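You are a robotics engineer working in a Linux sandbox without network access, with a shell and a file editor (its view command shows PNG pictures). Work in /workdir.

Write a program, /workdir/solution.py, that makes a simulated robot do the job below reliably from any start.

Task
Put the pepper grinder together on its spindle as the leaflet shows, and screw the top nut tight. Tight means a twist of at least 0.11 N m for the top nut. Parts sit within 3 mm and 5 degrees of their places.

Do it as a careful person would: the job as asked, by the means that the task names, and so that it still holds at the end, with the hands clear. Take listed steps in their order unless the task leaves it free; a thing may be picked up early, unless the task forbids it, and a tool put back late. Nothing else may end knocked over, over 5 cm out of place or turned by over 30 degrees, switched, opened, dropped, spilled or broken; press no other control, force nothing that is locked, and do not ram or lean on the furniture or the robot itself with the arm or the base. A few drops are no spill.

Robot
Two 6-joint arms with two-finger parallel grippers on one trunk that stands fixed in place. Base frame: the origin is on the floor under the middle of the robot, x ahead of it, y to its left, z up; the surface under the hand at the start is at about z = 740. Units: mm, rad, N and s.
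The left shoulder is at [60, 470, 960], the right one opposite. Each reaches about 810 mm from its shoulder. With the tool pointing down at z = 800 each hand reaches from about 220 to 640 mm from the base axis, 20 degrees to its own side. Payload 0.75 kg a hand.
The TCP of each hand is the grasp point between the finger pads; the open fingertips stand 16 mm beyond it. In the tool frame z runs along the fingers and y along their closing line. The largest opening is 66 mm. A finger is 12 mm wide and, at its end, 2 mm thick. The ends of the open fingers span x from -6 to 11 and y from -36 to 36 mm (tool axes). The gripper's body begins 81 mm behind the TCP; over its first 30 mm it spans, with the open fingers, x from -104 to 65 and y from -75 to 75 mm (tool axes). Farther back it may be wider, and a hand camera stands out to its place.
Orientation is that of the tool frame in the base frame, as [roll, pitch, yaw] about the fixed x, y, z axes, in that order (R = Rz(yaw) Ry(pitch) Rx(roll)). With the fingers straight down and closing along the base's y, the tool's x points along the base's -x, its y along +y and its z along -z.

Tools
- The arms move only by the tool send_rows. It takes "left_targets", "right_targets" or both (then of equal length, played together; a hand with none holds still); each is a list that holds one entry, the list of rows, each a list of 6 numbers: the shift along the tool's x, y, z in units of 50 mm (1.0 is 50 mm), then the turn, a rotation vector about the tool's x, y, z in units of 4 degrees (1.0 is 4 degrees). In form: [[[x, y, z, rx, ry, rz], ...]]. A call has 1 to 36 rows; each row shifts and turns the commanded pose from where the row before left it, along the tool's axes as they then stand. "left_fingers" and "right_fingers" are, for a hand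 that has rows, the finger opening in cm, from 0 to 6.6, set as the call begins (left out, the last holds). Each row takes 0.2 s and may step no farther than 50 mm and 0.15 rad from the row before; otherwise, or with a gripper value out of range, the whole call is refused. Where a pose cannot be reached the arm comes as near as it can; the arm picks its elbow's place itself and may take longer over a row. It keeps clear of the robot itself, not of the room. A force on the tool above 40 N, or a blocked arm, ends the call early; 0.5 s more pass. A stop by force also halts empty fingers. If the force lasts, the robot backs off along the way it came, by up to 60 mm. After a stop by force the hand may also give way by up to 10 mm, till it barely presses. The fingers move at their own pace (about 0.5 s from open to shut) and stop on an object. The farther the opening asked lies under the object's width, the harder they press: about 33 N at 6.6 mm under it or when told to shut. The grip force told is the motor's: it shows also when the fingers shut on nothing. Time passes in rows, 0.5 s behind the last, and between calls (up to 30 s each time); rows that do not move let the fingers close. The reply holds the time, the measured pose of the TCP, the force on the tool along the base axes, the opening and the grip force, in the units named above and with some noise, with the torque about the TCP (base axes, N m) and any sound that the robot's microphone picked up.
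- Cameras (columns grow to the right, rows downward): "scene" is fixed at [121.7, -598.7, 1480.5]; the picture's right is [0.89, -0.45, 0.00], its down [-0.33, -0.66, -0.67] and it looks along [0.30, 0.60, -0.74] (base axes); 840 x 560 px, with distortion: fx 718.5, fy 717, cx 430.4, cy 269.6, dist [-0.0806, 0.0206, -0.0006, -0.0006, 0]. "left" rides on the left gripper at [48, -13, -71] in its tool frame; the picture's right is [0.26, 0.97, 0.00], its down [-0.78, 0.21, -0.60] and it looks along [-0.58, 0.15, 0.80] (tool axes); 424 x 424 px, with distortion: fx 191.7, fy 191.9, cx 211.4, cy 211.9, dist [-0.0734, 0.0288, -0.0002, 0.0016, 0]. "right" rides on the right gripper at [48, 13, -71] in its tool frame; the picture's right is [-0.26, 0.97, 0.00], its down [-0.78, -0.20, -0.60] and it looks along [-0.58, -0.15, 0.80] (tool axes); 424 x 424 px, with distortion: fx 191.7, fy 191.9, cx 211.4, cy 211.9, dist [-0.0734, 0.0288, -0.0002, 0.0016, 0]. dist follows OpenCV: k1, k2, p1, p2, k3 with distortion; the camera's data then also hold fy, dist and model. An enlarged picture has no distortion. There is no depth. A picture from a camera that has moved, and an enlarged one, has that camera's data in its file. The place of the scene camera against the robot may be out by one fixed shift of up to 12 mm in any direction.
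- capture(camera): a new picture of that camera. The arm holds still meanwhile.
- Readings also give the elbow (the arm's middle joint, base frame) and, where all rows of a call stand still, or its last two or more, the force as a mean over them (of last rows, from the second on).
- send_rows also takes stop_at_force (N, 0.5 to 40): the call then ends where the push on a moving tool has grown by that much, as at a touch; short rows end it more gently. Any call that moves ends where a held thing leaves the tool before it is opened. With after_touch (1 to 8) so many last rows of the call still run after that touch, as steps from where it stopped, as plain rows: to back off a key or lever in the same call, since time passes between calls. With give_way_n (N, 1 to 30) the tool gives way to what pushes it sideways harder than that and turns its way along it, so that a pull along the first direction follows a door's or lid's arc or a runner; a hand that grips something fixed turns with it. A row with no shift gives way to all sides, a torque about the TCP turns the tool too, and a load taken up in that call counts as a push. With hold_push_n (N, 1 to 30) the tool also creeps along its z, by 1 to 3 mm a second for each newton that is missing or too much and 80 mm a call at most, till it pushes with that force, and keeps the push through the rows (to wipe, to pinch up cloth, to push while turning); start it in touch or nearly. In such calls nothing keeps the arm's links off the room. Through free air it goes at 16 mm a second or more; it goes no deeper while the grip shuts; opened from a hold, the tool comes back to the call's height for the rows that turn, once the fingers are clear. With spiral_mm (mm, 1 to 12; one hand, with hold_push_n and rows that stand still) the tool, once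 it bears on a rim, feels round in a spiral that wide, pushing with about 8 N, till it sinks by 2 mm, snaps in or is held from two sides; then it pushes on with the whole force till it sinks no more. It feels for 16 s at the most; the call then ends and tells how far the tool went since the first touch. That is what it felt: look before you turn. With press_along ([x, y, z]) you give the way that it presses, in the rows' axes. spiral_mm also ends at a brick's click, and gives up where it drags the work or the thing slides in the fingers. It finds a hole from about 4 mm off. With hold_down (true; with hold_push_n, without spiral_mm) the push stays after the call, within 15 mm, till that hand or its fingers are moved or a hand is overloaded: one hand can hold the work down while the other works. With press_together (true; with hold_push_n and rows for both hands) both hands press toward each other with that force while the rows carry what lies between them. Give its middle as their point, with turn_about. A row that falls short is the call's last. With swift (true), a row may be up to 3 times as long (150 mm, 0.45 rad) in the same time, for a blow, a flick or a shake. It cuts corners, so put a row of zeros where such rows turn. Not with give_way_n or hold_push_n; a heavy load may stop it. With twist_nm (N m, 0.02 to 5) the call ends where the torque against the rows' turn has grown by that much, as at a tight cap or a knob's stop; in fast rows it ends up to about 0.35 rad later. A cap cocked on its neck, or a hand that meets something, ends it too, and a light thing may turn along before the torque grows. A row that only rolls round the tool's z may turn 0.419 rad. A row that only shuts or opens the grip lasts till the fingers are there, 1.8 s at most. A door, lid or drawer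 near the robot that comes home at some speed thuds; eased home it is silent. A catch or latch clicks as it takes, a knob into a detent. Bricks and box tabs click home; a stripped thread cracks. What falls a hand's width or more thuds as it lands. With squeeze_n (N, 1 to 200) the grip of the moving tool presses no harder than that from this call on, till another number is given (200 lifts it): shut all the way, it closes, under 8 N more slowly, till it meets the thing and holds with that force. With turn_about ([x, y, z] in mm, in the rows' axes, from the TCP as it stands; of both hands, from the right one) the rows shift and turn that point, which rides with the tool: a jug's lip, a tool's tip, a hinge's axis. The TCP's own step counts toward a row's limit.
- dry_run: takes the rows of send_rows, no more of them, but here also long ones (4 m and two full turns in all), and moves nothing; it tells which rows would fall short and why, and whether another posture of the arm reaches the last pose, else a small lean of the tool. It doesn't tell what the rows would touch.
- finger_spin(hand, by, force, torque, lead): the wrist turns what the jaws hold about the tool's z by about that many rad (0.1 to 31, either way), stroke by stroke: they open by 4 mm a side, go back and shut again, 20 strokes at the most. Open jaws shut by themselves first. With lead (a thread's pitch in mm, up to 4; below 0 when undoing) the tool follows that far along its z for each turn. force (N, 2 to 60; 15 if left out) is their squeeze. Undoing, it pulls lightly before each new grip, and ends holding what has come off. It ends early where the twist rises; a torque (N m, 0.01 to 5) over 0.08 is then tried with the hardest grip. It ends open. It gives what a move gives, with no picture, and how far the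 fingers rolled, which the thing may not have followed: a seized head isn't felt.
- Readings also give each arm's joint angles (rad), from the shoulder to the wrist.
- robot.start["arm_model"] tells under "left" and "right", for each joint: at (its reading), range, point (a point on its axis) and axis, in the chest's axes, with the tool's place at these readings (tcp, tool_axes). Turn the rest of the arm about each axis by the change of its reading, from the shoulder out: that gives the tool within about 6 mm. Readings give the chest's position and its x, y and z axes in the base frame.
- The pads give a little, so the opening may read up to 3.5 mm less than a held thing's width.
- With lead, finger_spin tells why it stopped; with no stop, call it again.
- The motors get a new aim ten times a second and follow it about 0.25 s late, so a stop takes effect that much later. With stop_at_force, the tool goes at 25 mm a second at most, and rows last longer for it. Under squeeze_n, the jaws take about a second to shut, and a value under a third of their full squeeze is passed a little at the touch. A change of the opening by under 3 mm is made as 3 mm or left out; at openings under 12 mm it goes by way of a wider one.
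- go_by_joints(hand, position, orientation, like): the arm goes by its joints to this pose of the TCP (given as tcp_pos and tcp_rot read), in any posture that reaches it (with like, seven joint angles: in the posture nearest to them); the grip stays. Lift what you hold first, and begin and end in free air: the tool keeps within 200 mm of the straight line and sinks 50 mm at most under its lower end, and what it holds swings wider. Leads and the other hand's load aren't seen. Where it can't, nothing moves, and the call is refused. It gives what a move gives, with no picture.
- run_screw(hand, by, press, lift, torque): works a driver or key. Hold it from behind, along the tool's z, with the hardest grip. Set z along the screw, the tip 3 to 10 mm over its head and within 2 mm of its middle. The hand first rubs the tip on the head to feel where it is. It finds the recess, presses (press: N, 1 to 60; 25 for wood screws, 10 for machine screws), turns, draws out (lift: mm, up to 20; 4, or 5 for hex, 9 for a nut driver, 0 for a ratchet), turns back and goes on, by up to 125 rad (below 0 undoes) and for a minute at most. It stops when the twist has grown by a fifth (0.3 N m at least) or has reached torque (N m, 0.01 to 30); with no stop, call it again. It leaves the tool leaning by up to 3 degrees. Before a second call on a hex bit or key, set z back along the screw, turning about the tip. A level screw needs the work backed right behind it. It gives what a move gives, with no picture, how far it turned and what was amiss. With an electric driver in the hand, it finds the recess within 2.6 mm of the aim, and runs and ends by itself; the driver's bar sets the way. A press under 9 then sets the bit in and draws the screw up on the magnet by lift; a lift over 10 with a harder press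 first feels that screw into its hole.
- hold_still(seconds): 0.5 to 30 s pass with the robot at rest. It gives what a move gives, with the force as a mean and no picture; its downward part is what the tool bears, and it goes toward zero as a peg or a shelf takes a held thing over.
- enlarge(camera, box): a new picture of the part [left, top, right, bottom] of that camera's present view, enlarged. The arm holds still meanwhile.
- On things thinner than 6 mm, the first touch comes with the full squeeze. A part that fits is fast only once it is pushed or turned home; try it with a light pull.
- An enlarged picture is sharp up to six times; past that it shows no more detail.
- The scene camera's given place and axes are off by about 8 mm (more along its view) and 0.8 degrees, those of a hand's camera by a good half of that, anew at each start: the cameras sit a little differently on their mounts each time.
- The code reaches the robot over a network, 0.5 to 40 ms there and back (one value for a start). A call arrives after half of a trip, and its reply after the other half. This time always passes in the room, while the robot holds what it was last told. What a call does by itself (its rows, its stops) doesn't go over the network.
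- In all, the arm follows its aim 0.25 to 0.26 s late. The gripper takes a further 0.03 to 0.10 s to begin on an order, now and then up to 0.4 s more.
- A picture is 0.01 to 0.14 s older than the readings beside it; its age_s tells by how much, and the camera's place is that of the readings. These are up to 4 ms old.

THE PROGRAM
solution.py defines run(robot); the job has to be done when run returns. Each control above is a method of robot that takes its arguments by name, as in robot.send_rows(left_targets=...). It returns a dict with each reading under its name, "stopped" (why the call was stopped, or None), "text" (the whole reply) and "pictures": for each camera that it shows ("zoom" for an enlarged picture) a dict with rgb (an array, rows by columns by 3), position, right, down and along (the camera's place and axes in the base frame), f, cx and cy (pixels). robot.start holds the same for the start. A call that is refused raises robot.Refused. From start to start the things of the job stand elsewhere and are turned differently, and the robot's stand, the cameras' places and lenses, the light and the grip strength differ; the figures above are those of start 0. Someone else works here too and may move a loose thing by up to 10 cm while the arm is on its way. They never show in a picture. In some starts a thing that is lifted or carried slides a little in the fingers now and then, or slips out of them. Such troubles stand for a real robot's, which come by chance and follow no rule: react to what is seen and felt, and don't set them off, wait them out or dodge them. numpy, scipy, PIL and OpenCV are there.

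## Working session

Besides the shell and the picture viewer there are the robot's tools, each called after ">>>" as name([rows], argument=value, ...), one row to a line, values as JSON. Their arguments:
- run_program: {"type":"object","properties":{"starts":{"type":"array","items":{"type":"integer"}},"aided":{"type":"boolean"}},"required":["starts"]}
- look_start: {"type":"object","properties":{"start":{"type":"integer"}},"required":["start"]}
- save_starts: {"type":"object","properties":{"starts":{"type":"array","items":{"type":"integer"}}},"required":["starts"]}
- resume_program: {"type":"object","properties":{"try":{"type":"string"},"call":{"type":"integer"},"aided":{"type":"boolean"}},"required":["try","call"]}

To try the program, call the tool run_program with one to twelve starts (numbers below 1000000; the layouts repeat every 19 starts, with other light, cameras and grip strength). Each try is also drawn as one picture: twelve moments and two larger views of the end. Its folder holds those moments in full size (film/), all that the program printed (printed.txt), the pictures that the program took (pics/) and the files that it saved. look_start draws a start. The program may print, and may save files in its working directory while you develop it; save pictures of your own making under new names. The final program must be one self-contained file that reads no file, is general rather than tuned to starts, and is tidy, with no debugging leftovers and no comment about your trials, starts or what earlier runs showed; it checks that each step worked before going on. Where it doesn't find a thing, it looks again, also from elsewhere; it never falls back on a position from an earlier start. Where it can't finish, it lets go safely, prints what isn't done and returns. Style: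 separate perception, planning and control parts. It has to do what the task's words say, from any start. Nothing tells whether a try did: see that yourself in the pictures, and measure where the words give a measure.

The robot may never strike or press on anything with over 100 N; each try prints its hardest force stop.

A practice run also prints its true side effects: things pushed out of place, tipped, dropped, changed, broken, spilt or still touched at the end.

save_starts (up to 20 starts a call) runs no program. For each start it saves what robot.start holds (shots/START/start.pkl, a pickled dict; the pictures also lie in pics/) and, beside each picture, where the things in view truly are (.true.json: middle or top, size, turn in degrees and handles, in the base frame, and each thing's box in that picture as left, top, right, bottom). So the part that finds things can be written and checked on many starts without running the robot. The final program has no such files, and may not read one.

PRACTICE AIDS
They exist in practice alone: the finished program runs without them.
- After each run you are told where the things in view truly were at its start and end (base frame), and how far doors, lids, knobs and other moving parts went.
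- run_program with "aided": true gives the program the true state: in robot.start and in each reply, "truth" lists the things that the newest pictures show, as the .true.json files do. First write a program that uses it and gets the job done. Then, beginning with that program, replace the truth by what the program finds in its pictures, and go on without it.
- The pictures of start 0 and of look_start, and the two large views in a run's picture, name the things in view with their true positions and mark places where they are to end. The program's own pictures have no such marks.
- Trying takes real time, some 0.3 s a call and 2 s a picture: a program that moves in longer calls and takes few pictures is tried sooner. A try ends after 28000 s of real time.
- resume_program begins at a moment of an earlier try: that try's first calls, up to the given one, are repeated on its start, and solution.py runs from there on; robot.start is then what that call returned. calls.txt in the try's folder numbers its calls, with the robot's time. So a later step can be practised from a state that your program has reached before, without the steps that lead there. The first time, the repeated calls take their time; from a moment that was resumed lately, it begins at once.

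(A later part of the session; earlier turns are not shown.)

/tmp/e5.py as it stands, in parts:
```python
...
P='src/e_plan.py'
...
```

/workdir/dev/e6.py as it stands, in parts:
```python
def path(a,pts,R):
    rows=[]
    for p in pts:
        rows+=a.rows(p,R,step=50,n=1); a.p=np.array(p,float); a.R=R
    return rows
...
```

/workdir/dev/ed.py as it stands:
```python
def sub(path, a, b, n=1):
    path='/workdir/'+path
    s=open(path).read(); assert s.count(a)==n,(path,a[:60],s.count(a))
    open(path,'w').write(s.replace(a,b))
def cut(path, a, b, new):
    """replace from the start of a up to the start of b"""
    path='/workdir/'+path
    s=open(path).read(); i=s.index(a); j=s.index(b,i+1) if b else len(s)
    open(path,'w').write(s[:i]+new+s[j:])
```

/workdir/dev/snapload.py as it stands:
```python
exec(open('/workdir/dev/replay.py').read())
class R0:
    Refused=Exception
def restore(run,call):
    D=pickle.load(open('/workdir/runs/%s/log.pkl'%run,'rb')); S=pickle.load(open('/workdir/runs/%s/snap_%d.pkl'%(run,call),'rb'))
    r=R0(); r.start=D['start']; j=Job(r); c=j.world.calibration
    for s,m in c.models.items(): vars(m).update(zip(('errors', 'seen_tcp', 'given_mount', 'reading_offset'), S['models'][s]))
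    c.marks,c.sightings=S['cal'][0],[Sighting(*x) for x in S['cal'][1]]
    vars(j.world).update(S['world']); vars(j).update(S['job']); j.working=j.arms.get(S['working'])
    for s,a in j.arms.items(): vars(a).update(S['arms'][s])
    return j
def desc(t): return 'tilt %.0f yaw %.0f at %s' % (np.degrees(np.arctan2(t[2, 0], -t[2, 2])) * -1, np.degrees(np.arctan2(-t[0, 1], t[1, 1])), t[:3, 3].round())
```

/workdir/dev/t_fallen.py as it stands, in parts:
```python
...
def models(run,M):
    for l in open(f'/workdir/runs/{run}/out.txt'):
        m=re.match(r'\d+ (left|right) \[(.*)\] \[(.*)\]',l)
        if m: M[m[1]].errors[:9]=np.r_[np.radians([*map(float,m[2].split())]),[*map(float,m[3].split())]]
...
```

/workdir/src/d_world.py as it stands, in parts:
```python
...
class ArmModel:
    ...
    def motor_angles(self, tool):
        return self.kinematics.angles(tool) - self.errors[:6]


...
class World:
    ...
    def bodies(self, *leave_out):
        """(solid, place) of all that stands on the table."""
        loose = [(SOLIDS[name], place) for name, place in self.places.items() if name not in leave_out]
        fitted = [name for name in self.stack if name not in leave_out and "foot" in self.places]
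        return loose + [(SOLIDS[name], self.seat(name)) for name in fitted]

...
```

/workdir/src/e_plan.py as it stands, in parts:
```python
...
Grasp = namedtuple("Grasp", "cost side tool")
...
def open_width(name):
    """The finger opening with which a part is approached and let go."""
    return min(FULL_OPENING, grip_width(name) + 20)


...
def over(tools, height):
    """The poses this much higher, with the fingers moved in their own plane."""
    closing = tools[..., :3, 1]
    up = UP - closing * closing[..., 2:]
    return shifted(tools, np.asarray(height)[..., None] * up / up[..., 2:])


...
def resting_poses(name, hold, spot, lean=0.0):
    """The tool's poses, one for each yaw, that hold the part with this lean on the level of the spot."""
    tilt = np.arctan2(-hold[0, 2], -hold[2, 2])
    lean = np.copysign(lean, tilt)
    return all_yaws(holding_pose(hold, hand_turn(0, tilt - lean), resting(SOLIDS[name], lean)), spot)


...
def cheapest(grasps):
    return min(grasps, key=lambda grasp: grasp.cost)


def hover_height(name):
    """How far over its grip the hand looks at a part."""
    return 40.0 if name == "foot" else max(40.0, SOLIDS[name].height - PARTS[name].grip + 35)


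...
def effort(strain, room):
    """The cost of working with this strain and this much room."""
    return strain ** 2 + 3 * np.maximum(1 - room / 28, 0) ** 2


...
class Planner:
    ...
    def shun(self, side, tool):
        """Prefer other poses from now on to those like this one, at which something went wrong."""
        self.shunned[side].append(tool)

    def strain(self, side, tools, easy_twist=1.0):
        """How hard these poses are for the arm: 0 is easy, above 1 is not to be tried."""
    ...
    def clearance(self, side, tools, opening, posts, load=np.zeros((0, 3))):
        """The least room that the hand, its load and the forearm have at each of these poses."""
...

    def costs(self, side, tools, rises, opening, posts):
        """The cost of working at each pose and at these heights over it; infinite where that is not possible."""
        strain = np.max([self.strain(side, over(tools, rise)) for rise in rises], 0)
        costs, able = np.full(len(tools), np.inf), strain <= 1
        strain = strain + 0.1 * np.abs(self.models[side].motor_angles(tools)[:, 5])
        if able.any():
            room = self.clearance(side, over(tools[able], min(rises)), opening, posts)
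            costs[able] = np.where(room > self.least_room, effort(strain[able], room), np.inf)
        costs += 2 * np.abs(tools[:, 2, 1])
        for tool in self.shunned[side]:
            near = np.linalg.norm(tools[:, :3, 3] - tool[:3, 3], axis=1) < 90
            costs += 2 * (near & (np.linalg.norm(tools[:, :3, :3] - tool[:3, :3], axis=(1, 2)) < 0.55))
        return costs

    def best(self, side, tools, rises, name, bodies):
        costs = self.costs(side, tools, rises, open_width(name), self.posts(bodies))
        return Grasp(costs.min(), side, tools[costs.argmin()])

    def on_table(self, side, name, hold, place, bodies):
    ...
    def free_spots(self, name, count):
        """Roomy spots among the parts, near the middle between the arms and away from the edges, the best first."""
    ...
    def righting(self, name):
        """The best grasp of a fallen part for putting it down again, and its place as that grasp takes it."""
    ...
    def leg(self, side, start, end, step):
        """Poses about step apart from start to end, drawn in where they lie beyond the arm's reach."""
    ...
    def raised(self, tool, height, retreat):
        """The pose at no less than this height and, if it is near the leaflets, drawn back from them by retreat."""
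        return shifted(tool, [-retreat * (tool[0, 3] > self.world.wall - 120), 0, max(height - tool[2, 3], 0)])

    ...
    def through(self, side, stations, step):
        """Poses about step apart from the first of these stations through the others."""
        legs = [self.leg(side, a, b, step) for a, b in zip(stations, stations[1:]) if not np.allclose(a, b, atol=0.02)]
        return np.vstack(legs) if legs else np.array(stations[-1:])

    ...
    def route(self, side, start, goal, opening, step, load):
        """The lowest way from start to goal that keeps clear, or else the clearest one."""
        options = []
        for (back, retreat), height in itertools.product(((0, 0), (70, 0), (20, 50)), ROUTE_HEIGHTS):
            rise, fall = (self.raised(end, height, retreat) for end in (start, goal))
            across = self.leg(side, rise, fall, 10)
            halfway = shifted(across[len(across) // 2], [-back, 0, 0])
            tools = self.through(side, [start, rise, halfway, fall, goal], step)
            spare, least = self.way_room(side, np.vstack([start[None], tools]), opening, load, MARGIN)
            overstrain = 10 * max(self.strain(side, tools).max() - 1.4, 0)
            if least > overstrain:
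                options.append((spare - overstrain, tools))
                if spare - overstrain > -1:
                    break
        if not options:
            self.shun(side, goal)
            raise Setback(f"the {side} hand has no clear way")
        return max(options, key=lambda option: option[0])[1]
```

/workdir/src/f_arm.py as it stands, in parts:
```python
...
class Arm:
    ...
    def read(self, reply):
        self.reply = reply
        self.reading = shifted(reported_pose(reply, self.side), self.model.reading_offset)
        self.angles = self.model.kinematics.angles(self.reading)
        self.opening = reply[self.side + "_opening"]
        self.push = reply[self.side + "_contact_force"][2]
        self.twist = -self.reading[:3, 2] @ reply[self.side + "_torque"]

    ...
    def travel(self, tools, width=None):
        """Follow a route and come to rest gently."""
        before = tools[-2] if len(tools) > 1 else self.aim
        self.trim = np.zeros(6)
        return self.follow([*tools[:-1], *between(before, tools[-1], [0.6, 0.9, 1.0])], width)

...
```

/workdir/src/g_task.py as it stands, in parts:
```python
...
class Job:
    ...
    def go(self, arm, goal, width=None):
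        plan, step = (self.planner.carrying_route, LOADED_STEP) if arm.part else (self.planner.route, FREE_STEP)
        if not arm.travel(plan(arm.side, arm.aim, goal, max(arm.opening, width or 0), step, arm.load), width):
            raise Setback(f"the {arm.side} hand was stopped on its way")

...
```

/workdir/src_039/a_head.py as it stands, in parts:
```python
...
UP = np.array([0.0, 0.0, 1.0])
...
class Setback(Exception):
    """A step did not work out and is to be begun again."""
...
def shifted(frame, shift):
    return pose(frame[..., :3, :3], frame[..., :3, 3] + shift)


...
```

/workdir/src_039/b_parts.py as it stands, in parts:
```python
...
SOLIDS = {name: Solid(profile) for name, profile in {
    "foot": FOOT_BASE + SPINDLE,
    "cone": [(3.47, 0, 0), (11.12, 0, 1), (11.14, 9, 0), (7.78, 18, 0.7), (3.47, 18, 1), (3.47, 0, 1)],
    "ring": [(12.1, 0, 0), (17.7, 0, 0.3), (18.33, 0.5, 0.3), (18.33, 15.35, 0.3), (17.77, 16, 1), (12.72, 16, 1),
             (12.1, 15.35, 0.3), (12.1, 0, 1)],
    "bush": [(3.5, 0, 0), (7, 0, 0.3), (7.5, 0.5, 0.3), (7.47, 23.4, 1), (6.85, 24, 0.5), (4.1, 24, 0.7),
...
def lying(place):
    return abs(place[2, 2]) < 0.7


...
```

```bash
cd /workdir; cat > /tmp/t3.py <<'E'
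exec(open('/workdir/dev/snapload.py').read())
fg=fallen_grips
fallen_grips=lambda n,p,t:[r[[0,-1]] if lying(p) else r for r in fg(n,p,t)]
for run,call,name in (('041_start32',365,'cone'),('041_start32',232,'guide'),('041_start34',159,'head')):
    j=restore(run,call); W,P=j.world,j.planner
    g,pl=P.righting(name); a=j.arms[g.side]; W.places[name]=pl; goal=over(g.tool,hover_height(name)); start=a.aim; side=g.side
    print(run,name,g.side,desc(start),'->',desc(goal),'angles',P.models[side].motor_angles(np.array([start,goal])),P.strain(side,np.array([start,goal])))
    posts=P.posts(W.bodies())
    for (back, retreat), height in itertools.product(((0, 0), (70, 0), (20, 50)), (0,870,950,1060)):
        rise, fall = (P.raised(end, height, retreat) for end in (start, goal))
        across = P.leg(side, rise, fall, 10)
        halfway = shifted(across[len(across) // 2], [-back, 0, 0])
        tools = P.through(side, [start, rise, halfway, fall, goal], 45)
        r=P.clearance(side,np.vstack([start[None],tools]),66,posts); s=P.strain(side,tools)
        print(back,height,'room',r[0].round(),r.min().round(),r[-1].round(),r.argmin(),len(r),'strain',s.max().round(1),s.argmax(),P.models[side].motor_angles(tools[s.argmax()]))
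E
python3 /tmp/t3.py; sed -n '/^48[2-9] /p;/^490 /p' runs/041_start32/out.txt | cut -c1-180;  sed -n '/^30[89] /p;/^31[0-8] /p;/^33[1-9] /p' runs/041_start33/out.txt | cut -c1-180
```

```text
041_start32 cone right tilt 15 yaw -0 at [345. -79. 960.] -> tilt -42 yaw -40 at [ 404. -108.  808.] angles [[ 1.03 -1.01  1.23 -0.22  1.24  1.15]
 [ 0.51 -0.63  1.34  0.97  1.11  0.56]] [0. 0.]
0 0 room 105.0 -12.0 -8.0 14 17 strain 0.0 0 [ 0.99 -0.99  1.22 -0.15  1.24  1.13]
0 870 room 105.0 -8.0 -8.0 18 19 strain 0.0 0 [ 0.99 -0.99  1.21 -0.15  1.25  1.13]
0 950 room 105.0 -8.0 -8.0 20 21 strain 0.0 0 [ 0.99 -1.    1.2  -0.15  1.27  1.13]
0 1060 room 105.0 -8.0 -8.0 25 26 strain 0.2 9 [ 0.77 -0.94  0.78  0.27  1.69  1.12]
70 0 room 105.0 -21.0 -8.0 13 17 strain 0.0 0 [ 1.01 -1.    1.25 -0.15  1.23  1.15]
70 870 room 105.0 -8.0 -8.0 18 19 strain 0.0 0 [ 1.01 -1.01  1.24 -0.15  1.25  1.15]
70 950 room 105.0 -8.0 -8.0 20 21 strain 0.0 0 [ 1.01 -1.01  1.23 -0.15  1.26  1.15]
70 1060 room 105.0 -8.0 -8.0 25 26 strain 0.0 0 [ 1.03 -1.03  1.15 -0.21  1.34  1.13]
20 0 room 105.0 -15.0 -8.0 14 17 strain 0.0 0 [ 1.   -0.99  1.23 -0.15  1.24  1.14]
20 870 room 105.0 -8.0 -8.0 18 19 strain 0.0 0 [ 1.   -1.    1.22 -0.15  1.25  1.14]
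20 950 room 105.0 -8.0 -8.0 20 21 strain 0.0 0 [ 1.   -1.    1.21 -0.15  1.27  1.13]
20 1060 room 105.0 -8.0 -8.0 25 26 strain 0.1 7 [ 0.86 -0.99  0.85  0.13  1.66  1.12]
041_start32 guide right tilt 15 yaw 40 at [394. -94. 960.] -> tilt 35 yaw 89 at [469. -52. 815.] angles [[ 0.85 -1.02  1.25 -0.03  1.11  0.23]
 [ 0.55 -0.31  0.63  0.82  1.4  -1.  ]] [0.   0.79]
0 0 room 105.0 -0.0 -0.0 13 14 strain 0.8 12 [ 0.55 -0.31  0.63  0.82  1.4  -1.  ]
0 870 room 105.0 -10.0 -0.0 13 16 strain 0.8 14 [ 0.55 -0.31  0.63  0.82  1.4  -1.  ]
0 950 room 105.0 -5.0 -0.0 15 17 strain 0.9 12 [ 0.55 -0.44  0.44  0.8   1.63 -0.77]
0 1060 room 105.0 -10.0 -0.0 20 23 strain 1.0 13 [ 0.57 -0.6   0.32  0.71  1.72 -0.51]
70 0 room 105.0 -0.0 -0.0 13 14 strain 0.8 12 [ 0.55 -0.31  0.63  0.82  1.4  -1.  ]
70 870 room 105.0 -10.0 -0.0 13 16 strain 0.8 14 [ 0.55 -0.31  0.63  0.82  1.4  -1.  ]
70 950 room 105.0 -5.0 -0.0 15 17 strain 0.9 12 [ 0.55 -0.44  0.44  0.8   1.63 -0.77]
70 1060 room 105.0 -10.0 -0.0 20 23 strain 1.0 14 [ 0.57 -0.59  0.32  0.77  1.76 -0.55]
20 0 room 105.0 -9.0 -0.0 13 16 strain 0.8 14 [ 0.55 -0.31  0.63  0.82  1.4  -1.  ]
20 870 room 105.0 -0.0 -0.0 15 16 strain 0.8 14 [ 0.55 -0.31  0.63  0.82  1.4  -1.  ]
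20 950 room 105.0 -0.0 -0.0 17 18 strain 0.8 16 [ 0.55 -0.31  0.63  0.82  1.4  -1.  ]
20 1060 room 105.0 -3.0 -0.0 21 23 strain 0.8 21 [ 0.55 -0.31  0.63  0.82  1.4  -1.  ]
041_start34 head left tilt 15 yaw -100 at [399. 173. 960.] -> tilt -48 yaw -150 at [387.  74. 824.] angles [[-0.63 -1.11  1.38 -0.23  1.19  1.16]
 [-1.18 -0.28  0.63  0.82  1.75  1.58]] [0.  0.9]
0 0 room 99.0 -9.0 -8.0 18 20 strain 0.9 18 [-1.18 -0.28  0.63  0.82  1.75  1.58]
0 870 room 99.0 -8.0 -8.0 21 22 strain 0.9 20 [-1.18 -0.28  0.63  0.82  1.75  1.58]
0 950 room 99.0 -8.0 -8.0 22 23 strain 0.9 21 [-1.18 -0.28  0.63  0.82  1.75  1.58]
0 1060 room 99.0 -8.0 -8.0 28 29 strain 1.5 15 [-1.01 -0.63  0.32  0.53  2.22  1.68]
70 0 room 99.0 -8.0 -8.0 19 20 strain 0.9 18 [-1.18 -0.28  0.63  0.82  1.75  1.58]
70 870 room 99.0 -8.0 -8.0 21 22 strain 0.9 20 [-1.18 -0.28  0.63  0.82  1.75  1.58]
70 950 room 99.0 -8.0 -8.0 22 23 strain 0.9 21 [-1.18 -0.28  0.63  0.82  1.75  1.58]
70 1060 room 99.0 -8.0 -8.0 28 29 strain 1.6 17 [-1.12 -0.6   0.32  0.67  2.24  1.76]
20 0 room 99.0 -8.0 -8.0 19 20 strain 0.9 18 [-1.18 -0.28  0.63  0.82  1.75  1.58]
20 870 room 99.0 -8.0 -8.0 21 22 strain 0.9 20 [-1.18 -0.28  0.63  0.82  1.75  1.58]
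20 950 room 99.0 -8.0 -8.0 22 23 strain 0.9 21 [-1.18 -0.28  0.63  0.82  1.75  1.58]
20 1060 room 99.0 -8.0 -8.0 28 29 strain 1.5 15 [-1.03 -0.63  0.32  0.52  2.23  1.66]
482   CAND collar 0.74 [341. 127. 750.] lean 90 head 50; ([339.0, 129.0, 749.0], 90)
482 FOUND collar [  0.64   0.77   0.   338.91 124.23 749.95] ([339.0, 129.0, 749.0], 90)
482 LAID collar ([339.0, 129.0, 749.0], 90)
482 RIGHTING collar left tilt 48 yaw -130 bank -19 at [353. 133. 764.] 2.7
483       l go rows 21 [364.39 122.72 808.61] miss [ 1.17 -1.59  4.3 ] [-0.5  0.2  0.5] F [-11.   7.   3.] op 40.0
485     locate look_at collar 0.71 [341.98 128.25 748.95] d [ 0.49  0.95 -1.  ] tilt 0.3
486       l take rows 4 [356.95 129.93 774.61] miss [ 1.66 -2.37  3.28] [-0.6 -0.3 -0.8] F [ 3. -2.  4.] op 40.0
487       l settle rows 5 [352.83 133.57 763.35] miss [-0.36 -0.47  0.02] [ 0.3 -0.2 -0.1] F [ 3. -2.  4.] op 40.0
488       l take rows 2 [352.67 134.48 761.93] miss [-0.52  0.44 -1.4 ] [ 0.2 -0.3  0.1] F [ 5. -2.  3.] op 0.0
489       l take rows 2 [350.   136.78 763.21] miss [-3.2   2.74 -0.12] [ 0.4  0.8 -0.4] F [-5.  5.  9.] op 38.6
490       l take rows 3 [358.41 130.63 787.21] miss [ -5.28   5.33 -16.12] [1.1 1.6 0.5] F [-1.  0. -7.] op 40.0
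490 SETBACK the fingers did not get hold of the brass collar
490 SNAP foot
308   CAND cone 0.83 [382.  -4. 751.] lean 90 head 170; ([385.0, -2.0, 750.0], 90)
308 FOUND cone [ -0.98   0.18   0.   390.63  -5.75 751.14] ([385.0, -2.0, 750.0], 90)
308 LAID cone ([385.0, -2.0, 750.0], 90)
308 RIGHTING cone right tilt 0 yaw 170 bank -21 at [381. -10. 766.] 18.3
309       l go rows 14 [ 280.58  451.79 1046.61] miss [ 0.58  1.79 -3.39] [-0.   0.3 -0.4] F [ 2. -0. -4.] op 65.8
310       r go rows 31 [375.29 -27.73 814.32] miss [-2.34 -0.3   2.21] [ 0.  -0.1  0.2] F [ -8. -10.   2.] op 41.9
312     locate look_at cone 0.77 [382.36  -4.15 750.67] d [ 0.59  0.02 -0.47] tilt 0.2
313       r take rows 4 [380.99 -14.97 774.12] miss [ 0.21 -2.07  0.49] [-0.1  0.1  0.1] F [ -7. -10.   4.] op 41.9
314       r settle rows 5 [382.41  -9.3  765.61] miss [ 1.08  0.56 -0.03] [ 0.2  0.1 -0.3] F [ -8. -11.   5.] op 41.9
315       r settle rows 5 [381.52  -9.31 765.41] miss [ 0.19  0.54 -0.22] [-0.  -0.   0.1] F [ -8. -10.   4.] op 41.9
316       r take rows 2 [386.11  -4.36 774.57] miss [4.78 5.5  8.94] [ 1.  -0.9 -0.2] F [-2. -4.  9.] op 0.0
317       r take rows 2 [385.7   -4.88 774.68] miss [4.37 4.97 9.05] [ 0.7 -0.9  0.1] F [-5. -6.  1.] op 42.2
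318       r take rows 3 [377.07 -23.84 800.68] miss [ -1.08   3.56 -10.95] [-0.2  0.2  0.3] F [ 9. 12. -6.] op 42.2
318 SETBACK the fingers did not get hold of the cone burr
318 SNAP foot
331   CAND cone 0.84 [385.   7. 751.] lean 90 head 168; 0.57 [ 427. -415.  751.] lean 90 head 20; 0.49 [ 418. -389.  751.] lean 90 head 20; ([389.0, 8.0, 750.0], 90)
331 FOUND cone [ -0.98   0.21   0.   393.87   4.95 751.14] ([389.0, 8.0, 750.0], 90)
331 RIGHTING cone right tilt 35 yaw -12 bank 21 at [379.   2. 766.] 5.3
332       r go rows 9 [377.49 -12.92 818.39] miss [1.95 2.27 6.47] [ 0.6 -0.2 -0.4] F [0. 3. 4.] op 41.9
334     locate look_at cone 0.74 [385.51   7.05 751.1 ] d [ 0.44  0.2  -0.04] tilt 0.1
335       r take rows 4 [378.05  -5.77 769.52] miss [-1.01 -5.18 -4.35] [-0.9  0.3 -0.3] F [ -4. -10.   6.] op 41.9
336       r settle rows 5 [379.5    1.97 766.12] miss [-0.21 -0.48  0.25] [-0.1 -0.1  0.2] F [ -5. -10.   6.] op 41.9
337       r take rows 2 [376.7    5.32 766.09] miss [-3.01  2.87  0.22] [ 0.2 -0.   0.8] F [ -5. -11.   4.] op 0.0
338       r take rows 2 [377.1    5.51 766.39] miss [-2.61  3.06  0.52] [ 0.2 -0.1  0.7] F [-6. -9.  5.] op 42.2
339       r take rows 3 [374.89  -9.96 802.73] miss [-1.06  5.02 -9.14] [-0.1  0.4  0.9] F [ 5. 11. -8.] op 42.2
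339 SETBACK the fingers did not get hold of the cone burr
339 SNAP foot
```

```bash
cd /workdir; python3 - <<'E'
import sys; sys.path.insert(0,'dev')
from ed import *
f='src/e_plan.py'
cut(f,"    def costs(self, side","        for tool in self.shunned",'''    def costs(self, side, tools, rises, opening, posts):
        """The cost of working at each pose and at these heights over it; infinite where that is not possible."""
        strain = np.max([self.strain(side, over(tools, rise)) for rise in rises], 0)
        room = np.where(strain <= 1, np.inf, 0)
        for rise in {min(rises), max(rises)}:
            able = room > self.least_room
            if able.any():
                room[able] = np.minimum(room[able], self.clearance(side, over(tools[able], rise), opening, posts))
        strain = strain + 0.1 * np.abs(self.models[side].motor_angles(tools)[:, 5])
        costs = np.where(room > self.least_room, effort(strain, room), np.inf)
''')
sub(f,'''        costs = self.costs(side, tools, rises, open_width(name), self.posts(bodies))
        return Grasp(costs.min(), side, tools[costs.argmin()])
''','''        """The best of these poses for holding a part. The smaller that is, the less sure a banked grip is."""
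        costs = self.costs(side, tools, rises, open_width(name), self.posts(bodies))
        costs += (60 * tools[:, 2, 1] / SOLIDS[name].radius) ** 2
        return Grasp(costs.min(), side, tools[costs.argmin()])
''')
E
cat > /tmp/t3.py <<'E'
exec(open('/workdir/dev/snapload.py').read())
j=restore('041_start34',246); W,P=j.world,j.planner; name='ring'; a=j.arms['right']; side='right'
g = cheapest([P.best(a.side, resting_poses(name, a.hold, s[:3, 3], np.radians(89)), (0, 40), name, W.bodies()) for s in P.free_spots(name, 5)])
start=a.aim; goal=shifted(g.tool,40*UP)
if 1:
    print(desc(start),'->',desc(goal),'angles',P.models[side].motor_angles(np.array([start,goal])),P.strain(side,np.array([start,goal])))
    posts=P.posts(W.bodies())
    for (back, retreat), height in itertools.product(((0, 0), (70, 0), (20, 50)), (0,870,950,1060)):
        rise, fall = (P.raised(end, height, retreat) for end in (start, goal))
        across = P.leg(side, rise, fall, 10)
        halfway = shifted(across[len(across) // 2], [-back, 0, 0])
        tools = P.through(side, [start, rise, halfway, fall, goal], 45)
        r=P.clearance(side,np.vstack([start[None],tools]),36,posts,a.load); s=P.strain(side,tools)
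        print(back,height,'room',r[0].round(),r.min().round(),r[-1].round(),r.argmin(),len(r),'strain',s.max().round(1),s.argmax(),P.models[side].motor_angles(tools[s.argmax()]))
E
python3 /tmp/t3.py
```

```text
tilt 39 yaw 150 at [ 439. -149.  804.] -> tilt -49 yaw 150 at [389. -64. 804.] angles [[ 0.53 -0.39  0.83  0.39  1.59 -2.23]
 [ 1.23 -0.46  1.06 -1.07  1.32 -1.01]] [0.45 0.19]
0 0 room 8.0 -2.0 29.0 8 14 strain 0.2 0 [ 0.58 -0.45  0.91  0.32  1.49 -2.2 ]
0 870 room 8.0 -15.0 29.0 1 18 strain 0.2 0 [ 0.53 -0.45  0.82  0.39  1.65 -2.2 ]
0 950 room 8.0 -14.0 29.0 1 22 strain 0.5 3 [ 0.53 -0.57  0.66  0.42  1.88 -2.05]
0 1060 room 8.0 -7.0 29.0 1 26 strain 1.3 5 [ 0.53 -0.58  0.31  0.52  2.17 -1.81]
70 0 room 8.0 -2.0 29.0 3 14 strain 0.2 12 [ 1.23 -0.46  1.06 -1.07  1.32 -1.01]
70 870 room 8.0 -15.0 29.0 1 18 strain 0.2 0 [ 0.53 -0.45  0.82  0.39  1.65 -2.2 ]
70 950 room 8.0 -14.0 29.0 1 22 strain 0.5 3 [ 0.53 -0.57  0.66  0.42  1.88 -2.05]
70 1060 room 8.0 -7.0 29.0 1 26 strain 1.3 5 [ 0.53 -0.58  0.31  0.52  2.17 -1.81]
20 0 room 8.0 -2.0 29.0 8 14 strain 0.2 12 [ 1.23 -0.46  1.06 -1.07  1.32 -1.01]
20 870 room 8.0 -15.0 29.0 1 18 strain 0.2 0 [ 0.53 -0.45  0.82  0.39  1.65 -2.2 ]
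20 950 room 8.0 -14.0 29.0 1 22 strain 0.5 3 [ 0.53 -0.57  0.66  0.42  1.88 -2.05]
20 1060 room 8.0 -7.0 29.0 1 26 strain 1.3 5 [ 0.53 -0.58  0.31  0.52  2.17 -1.81]
```

```bash
cd /workdir; python3 - <<'E'
import sys; sys.path.insert(0,'dev')
from ed import *
f='src/e_plan.py'
sub(f,'''        """The lowest way from start to goal that keeps clear, or else the clearest one."""
        options = []
''','''        """The lowest way from start to goal that keeps clear, or else the clearest one; None if all touch things."""
        options = [(-np.inf, None)]
''')
sub(f,'''        if not options:
            self.shun(side, goal)
            raise Setback(f"the {side} hand has no clear way")
''','')
f='src/g_task.py'
sub(f,'''        if not arm.travel(plan(arm.side, arm.aim, goal, max(arm.opening, width or 0), step, arm.load), width):
''','''        tools = plan(arm.side, arm.aim, goal, max(arm.opening, width or 0), step, arm.load)
        if tools is None:
            self.planner.shun(arm.side, goal)
            self.rise()
            raise Setback(f"the {arm.side} hand has no clear way")
        if not arm.travel(tools, width):
''')
E
(timeout 400 python3 dev/t_right.py 1 40 > /tmp/r1.txt 2>&1 &) ; timeout 400 python3 dev/t_right.py 2 40 > /tmp/r2.txt 2>&1; sleep 5; cat /tmp/r1.txt /tmp/r2.txt | wc -l; cat /tmp/r1.txt /tmp/r2.txt | grep -E "MOVE|SCANT|FAIL|LOOP|Err|Trace| b-?[1-9]" | cut -c1-150
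```

```text
80
8 guide 0 [468.  86.] 0 foot 56 : SCANT; 1s
2 collar 90 [477. -15.] -17 foot 134 : r 20/-17 b9(3.9) -> r -30/-100 b0(2.5) lean 40; 5s
9 collar 90 [ 365. -183.] 51 foot 58 : r -20/-129 b-9(6.0) -> r 30/90 b0(3.1) lean 40; 4s
15 head 92 [396.   4.] -28 foot 152 : r -20/-28 b15(3.0) -> r 39/10 b0(2.0) lean 33; 7s
10 guide 90 [ 403. -172.] 139 foot 121 : r -48/139 b-15(1.3) -> r 42/110 b0(0.1) lean 0; 5s
1 head 92 [282. -63.] -157 foot 78 : l 20/23 b-15(4.1) -> l -39/80 b0(2.6) lean 33; 5s
10 barrel 91 [487.  87.] 48 foot 157 : l 35/-132 b30(2.6) -> l -56/70 b0(1.2) lean 0; 5s
4 cone 90 [408. 150.] 81 foot 229 : MOVE barrel; l 20/-99 b0(3.8) -> l -39/70 b0(3.2) lean 31; 9s
14 nut 90 [290.  83.] -126 foot 99 : l 48/54 b10(3.9) -> l -42/50 b0(0.5) lean 0; 3s
13 nut 90 [ 407. -100.] 1 foot 65 : r -20/1 b20(7.7) -> r 44/120 b0(2.7) lean 26; 2s
0 cone 90 [424.  46.] -21 foot 60 : MOVE foot; l 0/-21 b-11(19.5) -> l 5/90 b0(18.4) lean 85; l 35/-90 b0(4.8) -> l -24/80 b0(4.0) lean 31; 18s
0 bush 90 [541.  63.] -76 foot 96 : MOVE foot; l 42/-76 b7(4.9) -> l -48/110 b0(2.4) lean 0; 17s
18 bush 90 [ 404. -128.] 13 foot 102 : MOVE foot; MOVE guide; r -42/-167 b7(2.5) -> r 48/120 b0(0.4) lean 0; 22s
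18 nut 90 [ 273. -203.] -86 foot 195 : r -42/-86 b-10(2.9) -> r 48/140 b0(1.0) lean 0; 3s
0 head 92 [ 536. -139.] 38 foot 253 : r 0/38 b-30(8.7) -> r 59/-31 b1(5.9) lean 33; 4s
5 barrel 91 [364.  50.] -31 foot 79 : r -42/-31 b30(2.9) -> r 49/10 b0(0.1) lean 0; 5s
0 cone 90 [389.  49.] -158 foot 81 : l 0/-158 b21(22.9) -> l 5/170 b0(17.2) lean 85; l 35/-10 b0(2.8) -> l -24/80 b0(2.5) lean 31; 7s
5 cone 180 [314.  26.] -58 foot 46 : MOVE foot; MOVE barrel; l 48/-140 b0(17.7) -> l -47/30 b0(17.1) lean 85; l 48/30 b0(1.5) -> l -42/-150 b0(0.6) le
14 cone 90 [465. 275.] 21 foot 268 : MOVE barrel; l -20/-159 b0(16.0) -> l -25/-130 b0(15.9) lean 85; l 48/-130 b0(0.5) -> l -42/60 b0(0.1) lean 0; 15
15 bush 90 [276.   9.] 82 foot 181 : r 35/82 b7(7.0) -> r -37/-30 b0(4.1) lean 18; 5s
8 barrel 91 [490.  34.] -22 foot 88 : r 0/-22 b30(7.6) -> r 74/120 b0(5.2) lean 17; 4s
16 guide 90 [364. -24.] -41 foot 66 : r 48/139 b-15(1.6) -> r -42/-50 b0(0.5) lean 0; 4s
0 head 92 [ 446. -103.] -173 foot 202 : r 48/7 b-15(2.2) -> r -44/-60 b1(1.3) lean 0; 5s
18 collar 90 [402. -93.] 27 foot 69 : SCANT; r 20/27 b19(9.0) -> r -30/-60 b0(2.6) lean 40; 7s
15 nut 90 [335. -60.] 20 foot 93 : r -20/20 b-10(5.6) -> r 44/-30 b0(2.7) lean 26; 3s
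11 cone 90 [409. 158.] -19 foot 124 : l 0/161 b-11(18.3) -> l -5/30 b0(15.7) lean 85; l 48/30 b0(0.7) -> l -42/-140 b0(0.3) lean 0; 13s
7 barrel 91 [457.  34.] 138 foot 64 : MOVE foot; r 0/138 b-30(7.2) -> r 74/120 b0(5.5) lean 17; 18s
12 guide 90 [ 427. -263.] -142 foot 234 : r -20/-142 b-15(3.4) -> r 30/-20 b0(2.6) lean 40; 5s
11 cone 180 [369.  83.] 115 foot 47 : MOVE foot; l 48/20 b0(16.8) -> l -47/-140 b0(16.4) lean 85; l -20/40 b0(2.1) -> l 39/10 b0(2.1) lean 31; 28s
7 head 92 [403. 222.] 166 foot 191 : l 20/-14 b-30(5.6) -> l -39/61 b1(2.6) lean 33; 4s
16 head 92 [343. -31.] -109 foot 73 : r -20/-109 b-15(2.9) -> r 39/110 b0(2.5) lean 33; 4s
5 head 92 [387.  36.] 41 foot 83 : l 48/-139 b15(1.3) -> l -44/70 b-1(0.5) lean 0; 5s
18 collar 90 [399. -57.] -23 foot 39 : SCANT; r 35/157 b-19(9.4) -> r -15/-30 b0(3.1) lean 40; 7s
7 ring 90 [306. 262.] -3 foot 246 : l -20/-3 b-15(5.0) -> l 31/-110 b0(3.1) lean 39; 6s
15 head 92 [ 297. -111.] -87 foot 81 : l 35/-87 b0(17.4) -> l 42/30 b0(16.7) lean 85; l 48/-150 b15(0.7) -> l -42/50 b0(0.0) lean 0; 13s
18 ring 90 [266. -82.] -80 foot 112 : r -42/-80 b-15(2.6) -> r 48/140 b0(0.9) lean 0; 9s
10 barrel 91 [370.  14.] -64 foot 79 : l 20/-64 b15(8.3) -> l 94/-130 b0(6.8) lean 17; 6s
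2 ring 90 [ 363. -150.] -13 foot 228 : r 48/-13 b-15(2.5) -> r -42/130 b0(0.3) lean 0; 8s
```

```bash
cd /workdir && wc -l src/*.py && awk 'length>120 {print FILENAME": "FNR}' src/*.py; cat dev/mk.sh; ls runs | tail -20
```

```text
    93 src/a_head.py
    51 src/a_kin.py
   175 src/b_parts.py
   260 src/c_see.py
   430 src/d_world.py
   553 src/e_plan.py
   147 src/f_arm.py
   569 src/g_task.py
  2278 total
#!/bin/bash
# mk.sh extra... : solution.py = src + extras
cd /workdir; cat src/*.py "$@" > solution.py; python3 -c "import ast;ast.parse(open('solution.py').read())"; wc -l solution.py
038_start18
038_start19
038_start20
039_start15
039_start16
039_start22
039_start24
039_start27
039_start38
040_start21
040_start23
040_start25
040_start26
040_start28
040_start29
040_start30
040_start31
041_start32
041_start33
041_start34
```

```bash
cd /workdir && cat src/a_head.py src/a_kin.py src/b_parts.py
```

```text
"""Put the pepper grinder together on its spindle and screw the top nut tight.

Units are mm, rad, N and s. A pose is a 4 x 4 matrix; unless said otherwise it is in the base frame.
"""
import contextlib
import copy
import itertools
from collections import namedtuple

import cv2
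import numpy as np
from scipy.optimize import least_squares
from scipy.spatial.transform import Rotation

SIDES = {"left": 1.0, "right": -1.0}
UP = np.array([0.0, 0.0, 1.0])


class Failure(Exception):
    """The job cannot be finished."""


class Setback(Exception):
    """A step did not work out and is to be begun again."""


# ======================================================================================
# Geometry
# ======================================================================================

def unit(v):
    v = np.asarray(v, float)
    return v / np.maximum(np.linalg.norm(v, axis=-1, keepdims=True), 1e-12)


def turn(vector):
    return Rotation.from_rotvec(vector).as_matrix()


def turn_vector(matrix):
    return Rotation.from_matrix(matrix).as_rotvec()


def angle_between(a, b):
    return np.arctan2(np.linalg.norm(np.cross(a, b), axis=-1), (a * b).sum(-1))


def turn_onto(a, b):
    """The smallest rotation that takes the direction a to b."""
    return turn(unit(np.cross(a, b)) * angle_between(a, b))


def pose(rotation=np.eye(3), position=np.zeros(3)):
    rotation, position = np.asarray(rotation, float), np.asarray(position, float)
    out = np.zeros(np.broadcast_shapes(rotation.shape[:-2], position.shape[:-1]) + (4, 4))
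    out[..., :3, :3], out[..., :3, 3], out[..., 3, 3] = rotation, position, 1.0
    return out


def inverse(frame):
    back = np.swapaxes(frame[..., :3, :3], -1, -2)
    return pose(back, -(back @ frame[..., :3, 3:])[..., 0])


def transform(frame, points):
    return points @ frame[:3, :3].T + frame[:3, 3]


def placed(frames, points):
    """The points as each of these frames carries them."""
    return points @ frames[:, :3, :3].transpose(0, 2, 1) + frames[:, None, :3, 3]


def shifted(frame, shift):
    return pose(frame[..., :3, :3], frame[..., :3, 3] + shift)


def between(start, end, shares):
    """Poses on the straight way from start to end."""
    shares = np.asarray(shares, float)[:, None]
    spin = turn_vector(start[:3, :3].T @ end[:3, :3])
    return pose(start[:3, :3] @ turn(shares * spin), start[:3, 3] + shares * (end[:3, 3] - start[:3, 3]))


def hand_turn(yaw, tilt):
    """Fingers down, closing level, leaning out by tilt toward the heading yaw."""
    yaw, tilt = np.broadcast_arrays(np.asarray(yaw, float), np.asarray(tilt, float))
    angles = np.stack([np.pi - tilt, yaw], -1)
    return Rotation.from_euler("yz", angles.reshape(-1, 2)).as_matrix().reshape(yaw.shape + (3, 3))


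def reported_pose(reply, side):
    return pose(Rotation.from_euler("xyz", reply[side + "_tcp_rot"]).as_matrix(), reply[side + "_tcp_pos"])


class Kinematics:
    """One arm: waist, shoulder, elbow and a wrist whose three axes meet."""

    def __init__(self, model, chest):
        joints = [j for j, axis in enumerate(model["axis"]) if np.any(axis)]
        points = np.array(model["point"])[joints] + chest
        tool = pose(np.array(model["tool_axes"]).T, np.array(model["tcp"]) + chest)
        self.shoulder = points[1]
        self.upper, self.fore, self.hand = np.linalg.norm(np.diff([*points[[1, 2, 4]], tool[:3, 3]], axis=0), axis=1)
        sense = np.where([1, 0, 0, 1, 0, 1], np.sign(model["axis"][0][2]), 1.0)[:, None]
        travel = (np.array(model["range"]) - np.array(model["at"])[:, None])[joints]
        self.limits = np.sort(self.angles(tool)[:, None] + sense * travel)

    def wrist(self, tool):
        return tool[..., :3, 3] - self.hand * tool[..., :3, 2]

    def angles(self, tool):
        """Joint angles, elbow up, for one or many poses of the tool."""
        reach = self.wrist(tool) - self.shoulder
        length = np.linalg.norm(reach, axis=-1)
        waist = np.arctan2(reach[..., 1], reach[..., 0])
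        dip = -np.arcsin(reach[..., 2] / length)
        upper, fore = (np.arccos(np.clip((a * a + length ** 2 - b * b) / (2 * a * length), -1, 1))
                       for a, b in ((self.upper, self.fore), (self.fore, self.upper)))
        level = np.stack([-np.sin(waist), np.cos(waist), 0 * waist], -1)
        slope = dip + fore
        forearm = np.stack([np.cos(waist) * np.cos(slope), np.sin(waist) * np.cos(slope), -np.sin(slope)], -1)
        closing, along = tool[..., :3, 1], tool[..., :3, 2]
        hinge = unit(np.cross(forearm, along))
        twist, roll = (np.arctan2((np.cross(a, b) * axis).sum(-1), (a * b).sum(-1))
                       for a, b, axis in ((level, hinge, forearm), (hinge, closing, along)))
        return np.stack([waist, dip - upper, upper + fore, twist, angle_between(forearm, along), roll], -1)

    def links(self, angles):
        """The elbow's place and the tool's pose at these joint angles."""
        frame, places = np.eye(3), [self.shoulder]
        for joint, (axis, length) in enumerate(zip((2, 1, 1, 0, 1, 0), (0, self.upper, self.fore, 0, self.hand, 0))):
            cos, sin = np.cos(angles[..., joint]), np.sin(angles[..., joint])
            step = np.zeros(cos.shape + (3, 3))
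            i, j = (axis + 1) % 3, (axis + 2) % 3
            step[..., axis, axis], step[..., i, i], step[..., j, j] = 1, cos, cos
            step[..., j, i], step[..., i, j] = sin, -sin
            frame = frame @ step
            places.append(places[-1] + length * frame[..., 0])
        return places[2], pose(frame[..., ::-1] * [-1, 1, 1], places[-1])

    def tool(self, angles):
        return self.links(angles)[1]


# ======================================================================================
# The parts
# ======================================================================================

class Solid:
    """A turned shape. Its profile lists (radius, height, how well the edge shows) from the
    bottom up the outside, over the top and down the bore."""

    CELLS_PER_MM = 10

    def __init__(self, profile):
        self.r, self.z, self.crease = np.array(profile, float).T
        steps = np.diff([self.r, self.z]).T
        self.normals, self.lengths = unit(steps[:, ::-1] * [1, -1]), np.linalg.norm(steps, axis=1)
        self.radius, self.height = self.r.max(), self.z.max()
        self.middle = UP * self.height / 2
        corners = np.round(np.c_[self.r, self.z] * self.CELLS_PER_MM).astype(np.int32)
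        section = cv2.fillPoly(np.zeros(corners.max(0)[::-1] + 3, np.uint8), [corners], 1)
        self.section = cv2.erode(section, np.ones((5, 5), np.uint8)).astype(bool)
        self.section[0] = False

    def hides(self, points, eye):
        """Which points the solid hides from the eye, both in its own frame."""
        rays = unit(eye - points)
        span = np.hypot(self.height, 2 * self.radius)
        nearest = ((self.middle - points) * rays).sum(1)
        first = np.maximum(nearest - span / 2, 0.6)
        last = np.maximum(np.minimum(nearest + span / 2, np.linalg.norm(eye - points, axis=1)), first)
        depths = first[:, None] + (last - first)[:, None] * np.linspace(0, 1, 60) ** 1.3
        probes = (points[:, None] + rays[:, None] * depths[..., None]) * self.CELLS_PER_MM
        rows = np.clip(np.round(probes[..., 2]), 0, self.section.shape[0] - 1).astype(int)
        columns = np.minimum(np.round(np.hypot(probes[..., 0], probes[..., 1])), self.section.shape[1] - 1)
        return self.section[rows, columns.astype(int)].any(1)

    def edges(self, eye, gap):
        """Points about gap apart on the edges that the eye sees, with their tangents and weights."""
        out, heading = np.hypot(eye[0], eye[1]), np.arctan2(eye[1], eye[0])
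        rows = []
        for i in np.flatnonzero(self.r[1:None if eye[2] < 0 else -1] > 0.5) + 1:
            r, z = self.r[i], self.z[i]
            count = int(np.clip(2 * np.pi * r / gap, 10, 120))
            angle = (np.arange(count) + 0.5) * 2 * np.pi / count
            cos, sin = np.cos(angle), np.sin(angle)
            faces = self.normals.take([i - 1, i], axis=0, mode="wrap")
            below, above = faces @ [out * cos - r, np.full(count, eye[2] - z)] > 0
            weight = np.where(below & above, self.crease[i], below ^ above)
            rows.append(np.c_[r * cos, r * sin, np.full(count, z), -sin, cos, np.zeros(count), weight])
        for i in np.flatnonzero(self.normals[:, 0] > 0.05):
            across, along = self.normals[i]
            cos = (self.r[i] - along * (eye[2] - self.z[i]) / across) / max(out, 1e-6)
            count = int(min(round(self.lengths[i] * out / np.hypot(out, eye[2] - self.z[i]) / gap), 40))
            if abs(cos) < 1 and count:
                share = (np.arange(count) + 0.5) / count
                r, z = (v[i] + share * (v[i + 1] - v[i]) for v in (self.r, self.z))
                for sin in np.sqrt(1 - cos * cos) * np.array([1, -1]):
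                    tangent = [-along * cos, -along * sin, across]
                    rows.append(np.c_[r * cos, r * sin, z, np.tile(tangent, (count, 1)), np.ones(count)])
        rows = np.vstack(rows)
        rows = rows[rows[:, 6] > 0]
        rows = rows[~self.hides(rows[:, :3], np.array([out, 0, eye[2]]))]
        spin = turn(heading * UP).T
        return rows[:, :3] @ spin, rows[:, 3:6] @ spin, rows[:, 6]

    def shell(self, top=np.inf, count=20):
        """Points round the outside, up to the height top."""
        keep = self.z <= top
        angle = np.arange(count)[:, None] * 2 * np.pi / count
        r, z = self.r[keep], self.z[keep]
        return np.stack([r * np.cos(angle), r * np.sin(angle), z + 0 * angle], -1).reshape(-1, 3)


FOOT_BASE = [(0, 0, 0), (27.7, 0, 0.3), (28.9, 1.1, 0.3), (28.9, 12, 0.7), (26.95, 14, 1), (18.9, 14, 0.7),
             (18.95, 17.5, 0.7), (17.5, 19, 1), (3, 19, 0)]
SPINDLE = [(2.98, 154.2, 1), (2.96, 165.5, 0), (1.98, 167, 1), (0, 167, 0)]
SOLIDS = {name: Solid(profile) for name, profile in {
    "foot": FOOT_BASE + SPINDLE,
    "cone": [(3.47, 0, 0), (11.12, 0, 1), (11.14, 9, 0), (7.78, 18, 0.7), (3.47, 18, 1), (3.47, 0, 1)],
    "ring": [(12.1, 0, 0), (17.7, 0, 0.3), (18.33, 0.5, 0.3), (18.33, 15.35, 0.3), (17.77, 16, 1), (12.72, 16, 1),
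             (12.1, 15.35, 0.3), (12.1, 0, 1)],
    "bush": [(3.5, 0, 0), (7, 0, 0.3), (7.5, 0.5, 0.3), (7.47, 23.4, 1), (6.85, 24, 0.5), (4.1, 24, 0.7),
             (3.5, 23.4, 0.7), (3.5, 0, 1)],
    "barrel": [(20.3, 0, 0), (25.76, 0, 0.3), (27.15, 3, 1), (27.25, 12.3, 1), (26.25, 14.5, 0), (26.3, 17.5, 0),
               (24.1, 44.5, 0), (23.7, 60, 0), (24.36, 77.6, 0), (25.93, 89.8, 0), (26, 92.7, 0), (24.9, 95, 0.5),
               (20.3, 95, 1), (20.3, 0, 1)],
    "guide": [(3.47, 0, 0), (17.2, 0, 0.7), (19.6, 2.3, 0), (19.6, 7, 0), (24.42, 7, 1), (24.42, 15, 0.5),
              (3.47, 15, 1), (3.47, 0, 1)],
    "head": [(3.45, 0, 0), (22.7, 0, 0), (25.4, 3.2, 0), (26, 8.6, 0), (25.85, 14, 0), (25.4, 18.1, 0),
             (21.9, 25, 0), (19.2, 27.4, 0), (14.4, 30.5, 0), (9, 32, 0), (3.45, 32, 1), (3.45, 0, 1)],
    "collar": [(3.84, 0, 0), (9.4, 0, 0.3), (9.95, 0.5, 0.3), (9.95, 7.3, 0.3), (9.4, 8, 1), (4.1, 8, 1),
               (3.84, 7, 0.3), (3.84, 0, 1)],
    "nut": [(3.7, 0, 0), (9.25, 0, 1), (10.4, 0.9, 0.3), (10.4, 12.4, 0), (9.6, 15.15, 0), (8.9, 16.8, 0),
            (6.2, 18.95, 0), (4, 20, 0), (0, 20, 0), (0, 12, 0), (3.7, 12, 0), (3.7, 0, 1)],
}.items()}
BARE_FOOT = Solid(FOOT_BASE + [(0, 19, 0)])

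SPINDLE_END = Solid([(3, 140, 0)] + SPINDLE)
SPINDLE_ROD = Solid([(0, 19, 0), (3, 19, 0)] + SPINDLE)
SPINDLE_TOP = SOLIDS["foot"].height
TABLE_Z = 740.0
LEAFLET_TOP = 1010.0

WOOD, SHADE, DARK, PALE, BROWN, BRASS = range(6)

# seat: height of the part's bottom over the table when it is fitted. grip: height on the part at which
# it is held. pad: how far beyond the TCP that point lies. tilt: the hand's best tilt for it, in degrees.
# play: how far it may slide down in the fingers and still be safe to carry.
# leans: the angles from upright, in degrees, at which it can rest on the table.
Part = namedtuple("Part", "title colours seat grip pad tilt play leans")
PARTS = {
    "foot": Part("foot", [PALE, DARK], 0, 125, 0, 20, 20, [0]),
    "cone": Part("cone burr", [DARK, SHADE, PALE], 19, 7, 14.5, 30, 3, [0, 90, 110, 180]),
    "ring": Part("ring burr", [PALE, SHADE, DARK], 19, 9, 13, 35, 6, [0, 90]),
    "bush": Part("spindle bush", [PALE, SHADE], 37, 14, 10, 30, 6, [0, 90]),
    "barrel": Part("barrel", [BROWN, BRASS], 14, 82, 3, 20, 10, [0, 91, 180]),
    "guide": Part("spindle guide", [DARK], 102, 11.5, 14, 20, 3, [0, 90, 180]),
    "head": Part("head", [BROWN], 117, 13, 10, 20, 6, [0, 92, 180]),
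    "collar": Part("brass collar", [BRASS], 149, 5.5, 15.5, 20, 2.5, [0, 90]),
    "nut": Part("top nut", [PALE, SHADE], 157, 8, 13, 0, 3.5, [0, 90, 180]),
}
REVERSIBLE = ("ring", "bush", "collar")
RING_TOP, BUSH_TOP = (PARTS[name].seat + SOLIDS[name].height for name in ("ring", "bush"))
BARREL_PLAY = 18.0  # how far off the spindle's axis the barrel can be while it is on it


def shape(name):
    """The solid by which a part is found in pictures."""
    return BARE_FOOT if name == "foot" else SOLIDS[name]


def is_broad(name):
    """Whether a fitted part hides what is under it."""
    return bool(SOLIDS[name].radius > 20)


def standing(spot):
    return pose(position=[spot[0], spot[1], TABLE_Z])


def resting(solid, lean, heading=0.0, spot=np.zeros(2)):
    """The place of a solid that touches the table with its middle over the spot, leaning toward the heading."""
    rotation = hand_turn(heading, np.pi - lean)
    lowest = (solid.z * np.cos(lean) - solid.r * abs(np.sin(lean))).min()
    return pose(rotation, [*(spot - (rotation @ solid.middle)[:2]), TABLE_Z - lowest])


def rests(name, lean):
    """The ways in which a part may rest on the table with this lean in degrees, one for each heading."""
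    solid = shape(name)
    step = 3 / np.hypot(solid.radius, solid.height / 2) if lean % 180 else 2 * np.pi
    headings = np.arange(0, np.pi if name in REVERSIBLE else 2 * np.pi, step)
    return [resting(solid, np.radians(lean), heading) for heading in headings]


def upright(place):
    return place[2, 2] > 0.9


def lying(place):
    return abs(place[2, 2]) < 0.7


def heading_of(place):
    return np.arctan2(place[1, 2], place[0, 2])


def outside(name, above=0.0):
    """The outer profile of a fitted part from this height on it, with heights over the table."""
    solid = SOLIDS[name]
    rows = np.c_[solid.r, solid.z + PARTS[name].seat, solid.crease][1:solid.z.argmax() + 1]
    return rows[rows[:, 1] >= PARTS[name].seat + above].tolist()


GRINDER = Solid(FOOT_BASE[:5] + outside("barrel", 1) + outside("guide", 8) + [(23, 117.5, 1)] + outside("head", 1)
                + outside("collar", 1) + [(0, 157, 0)])
```

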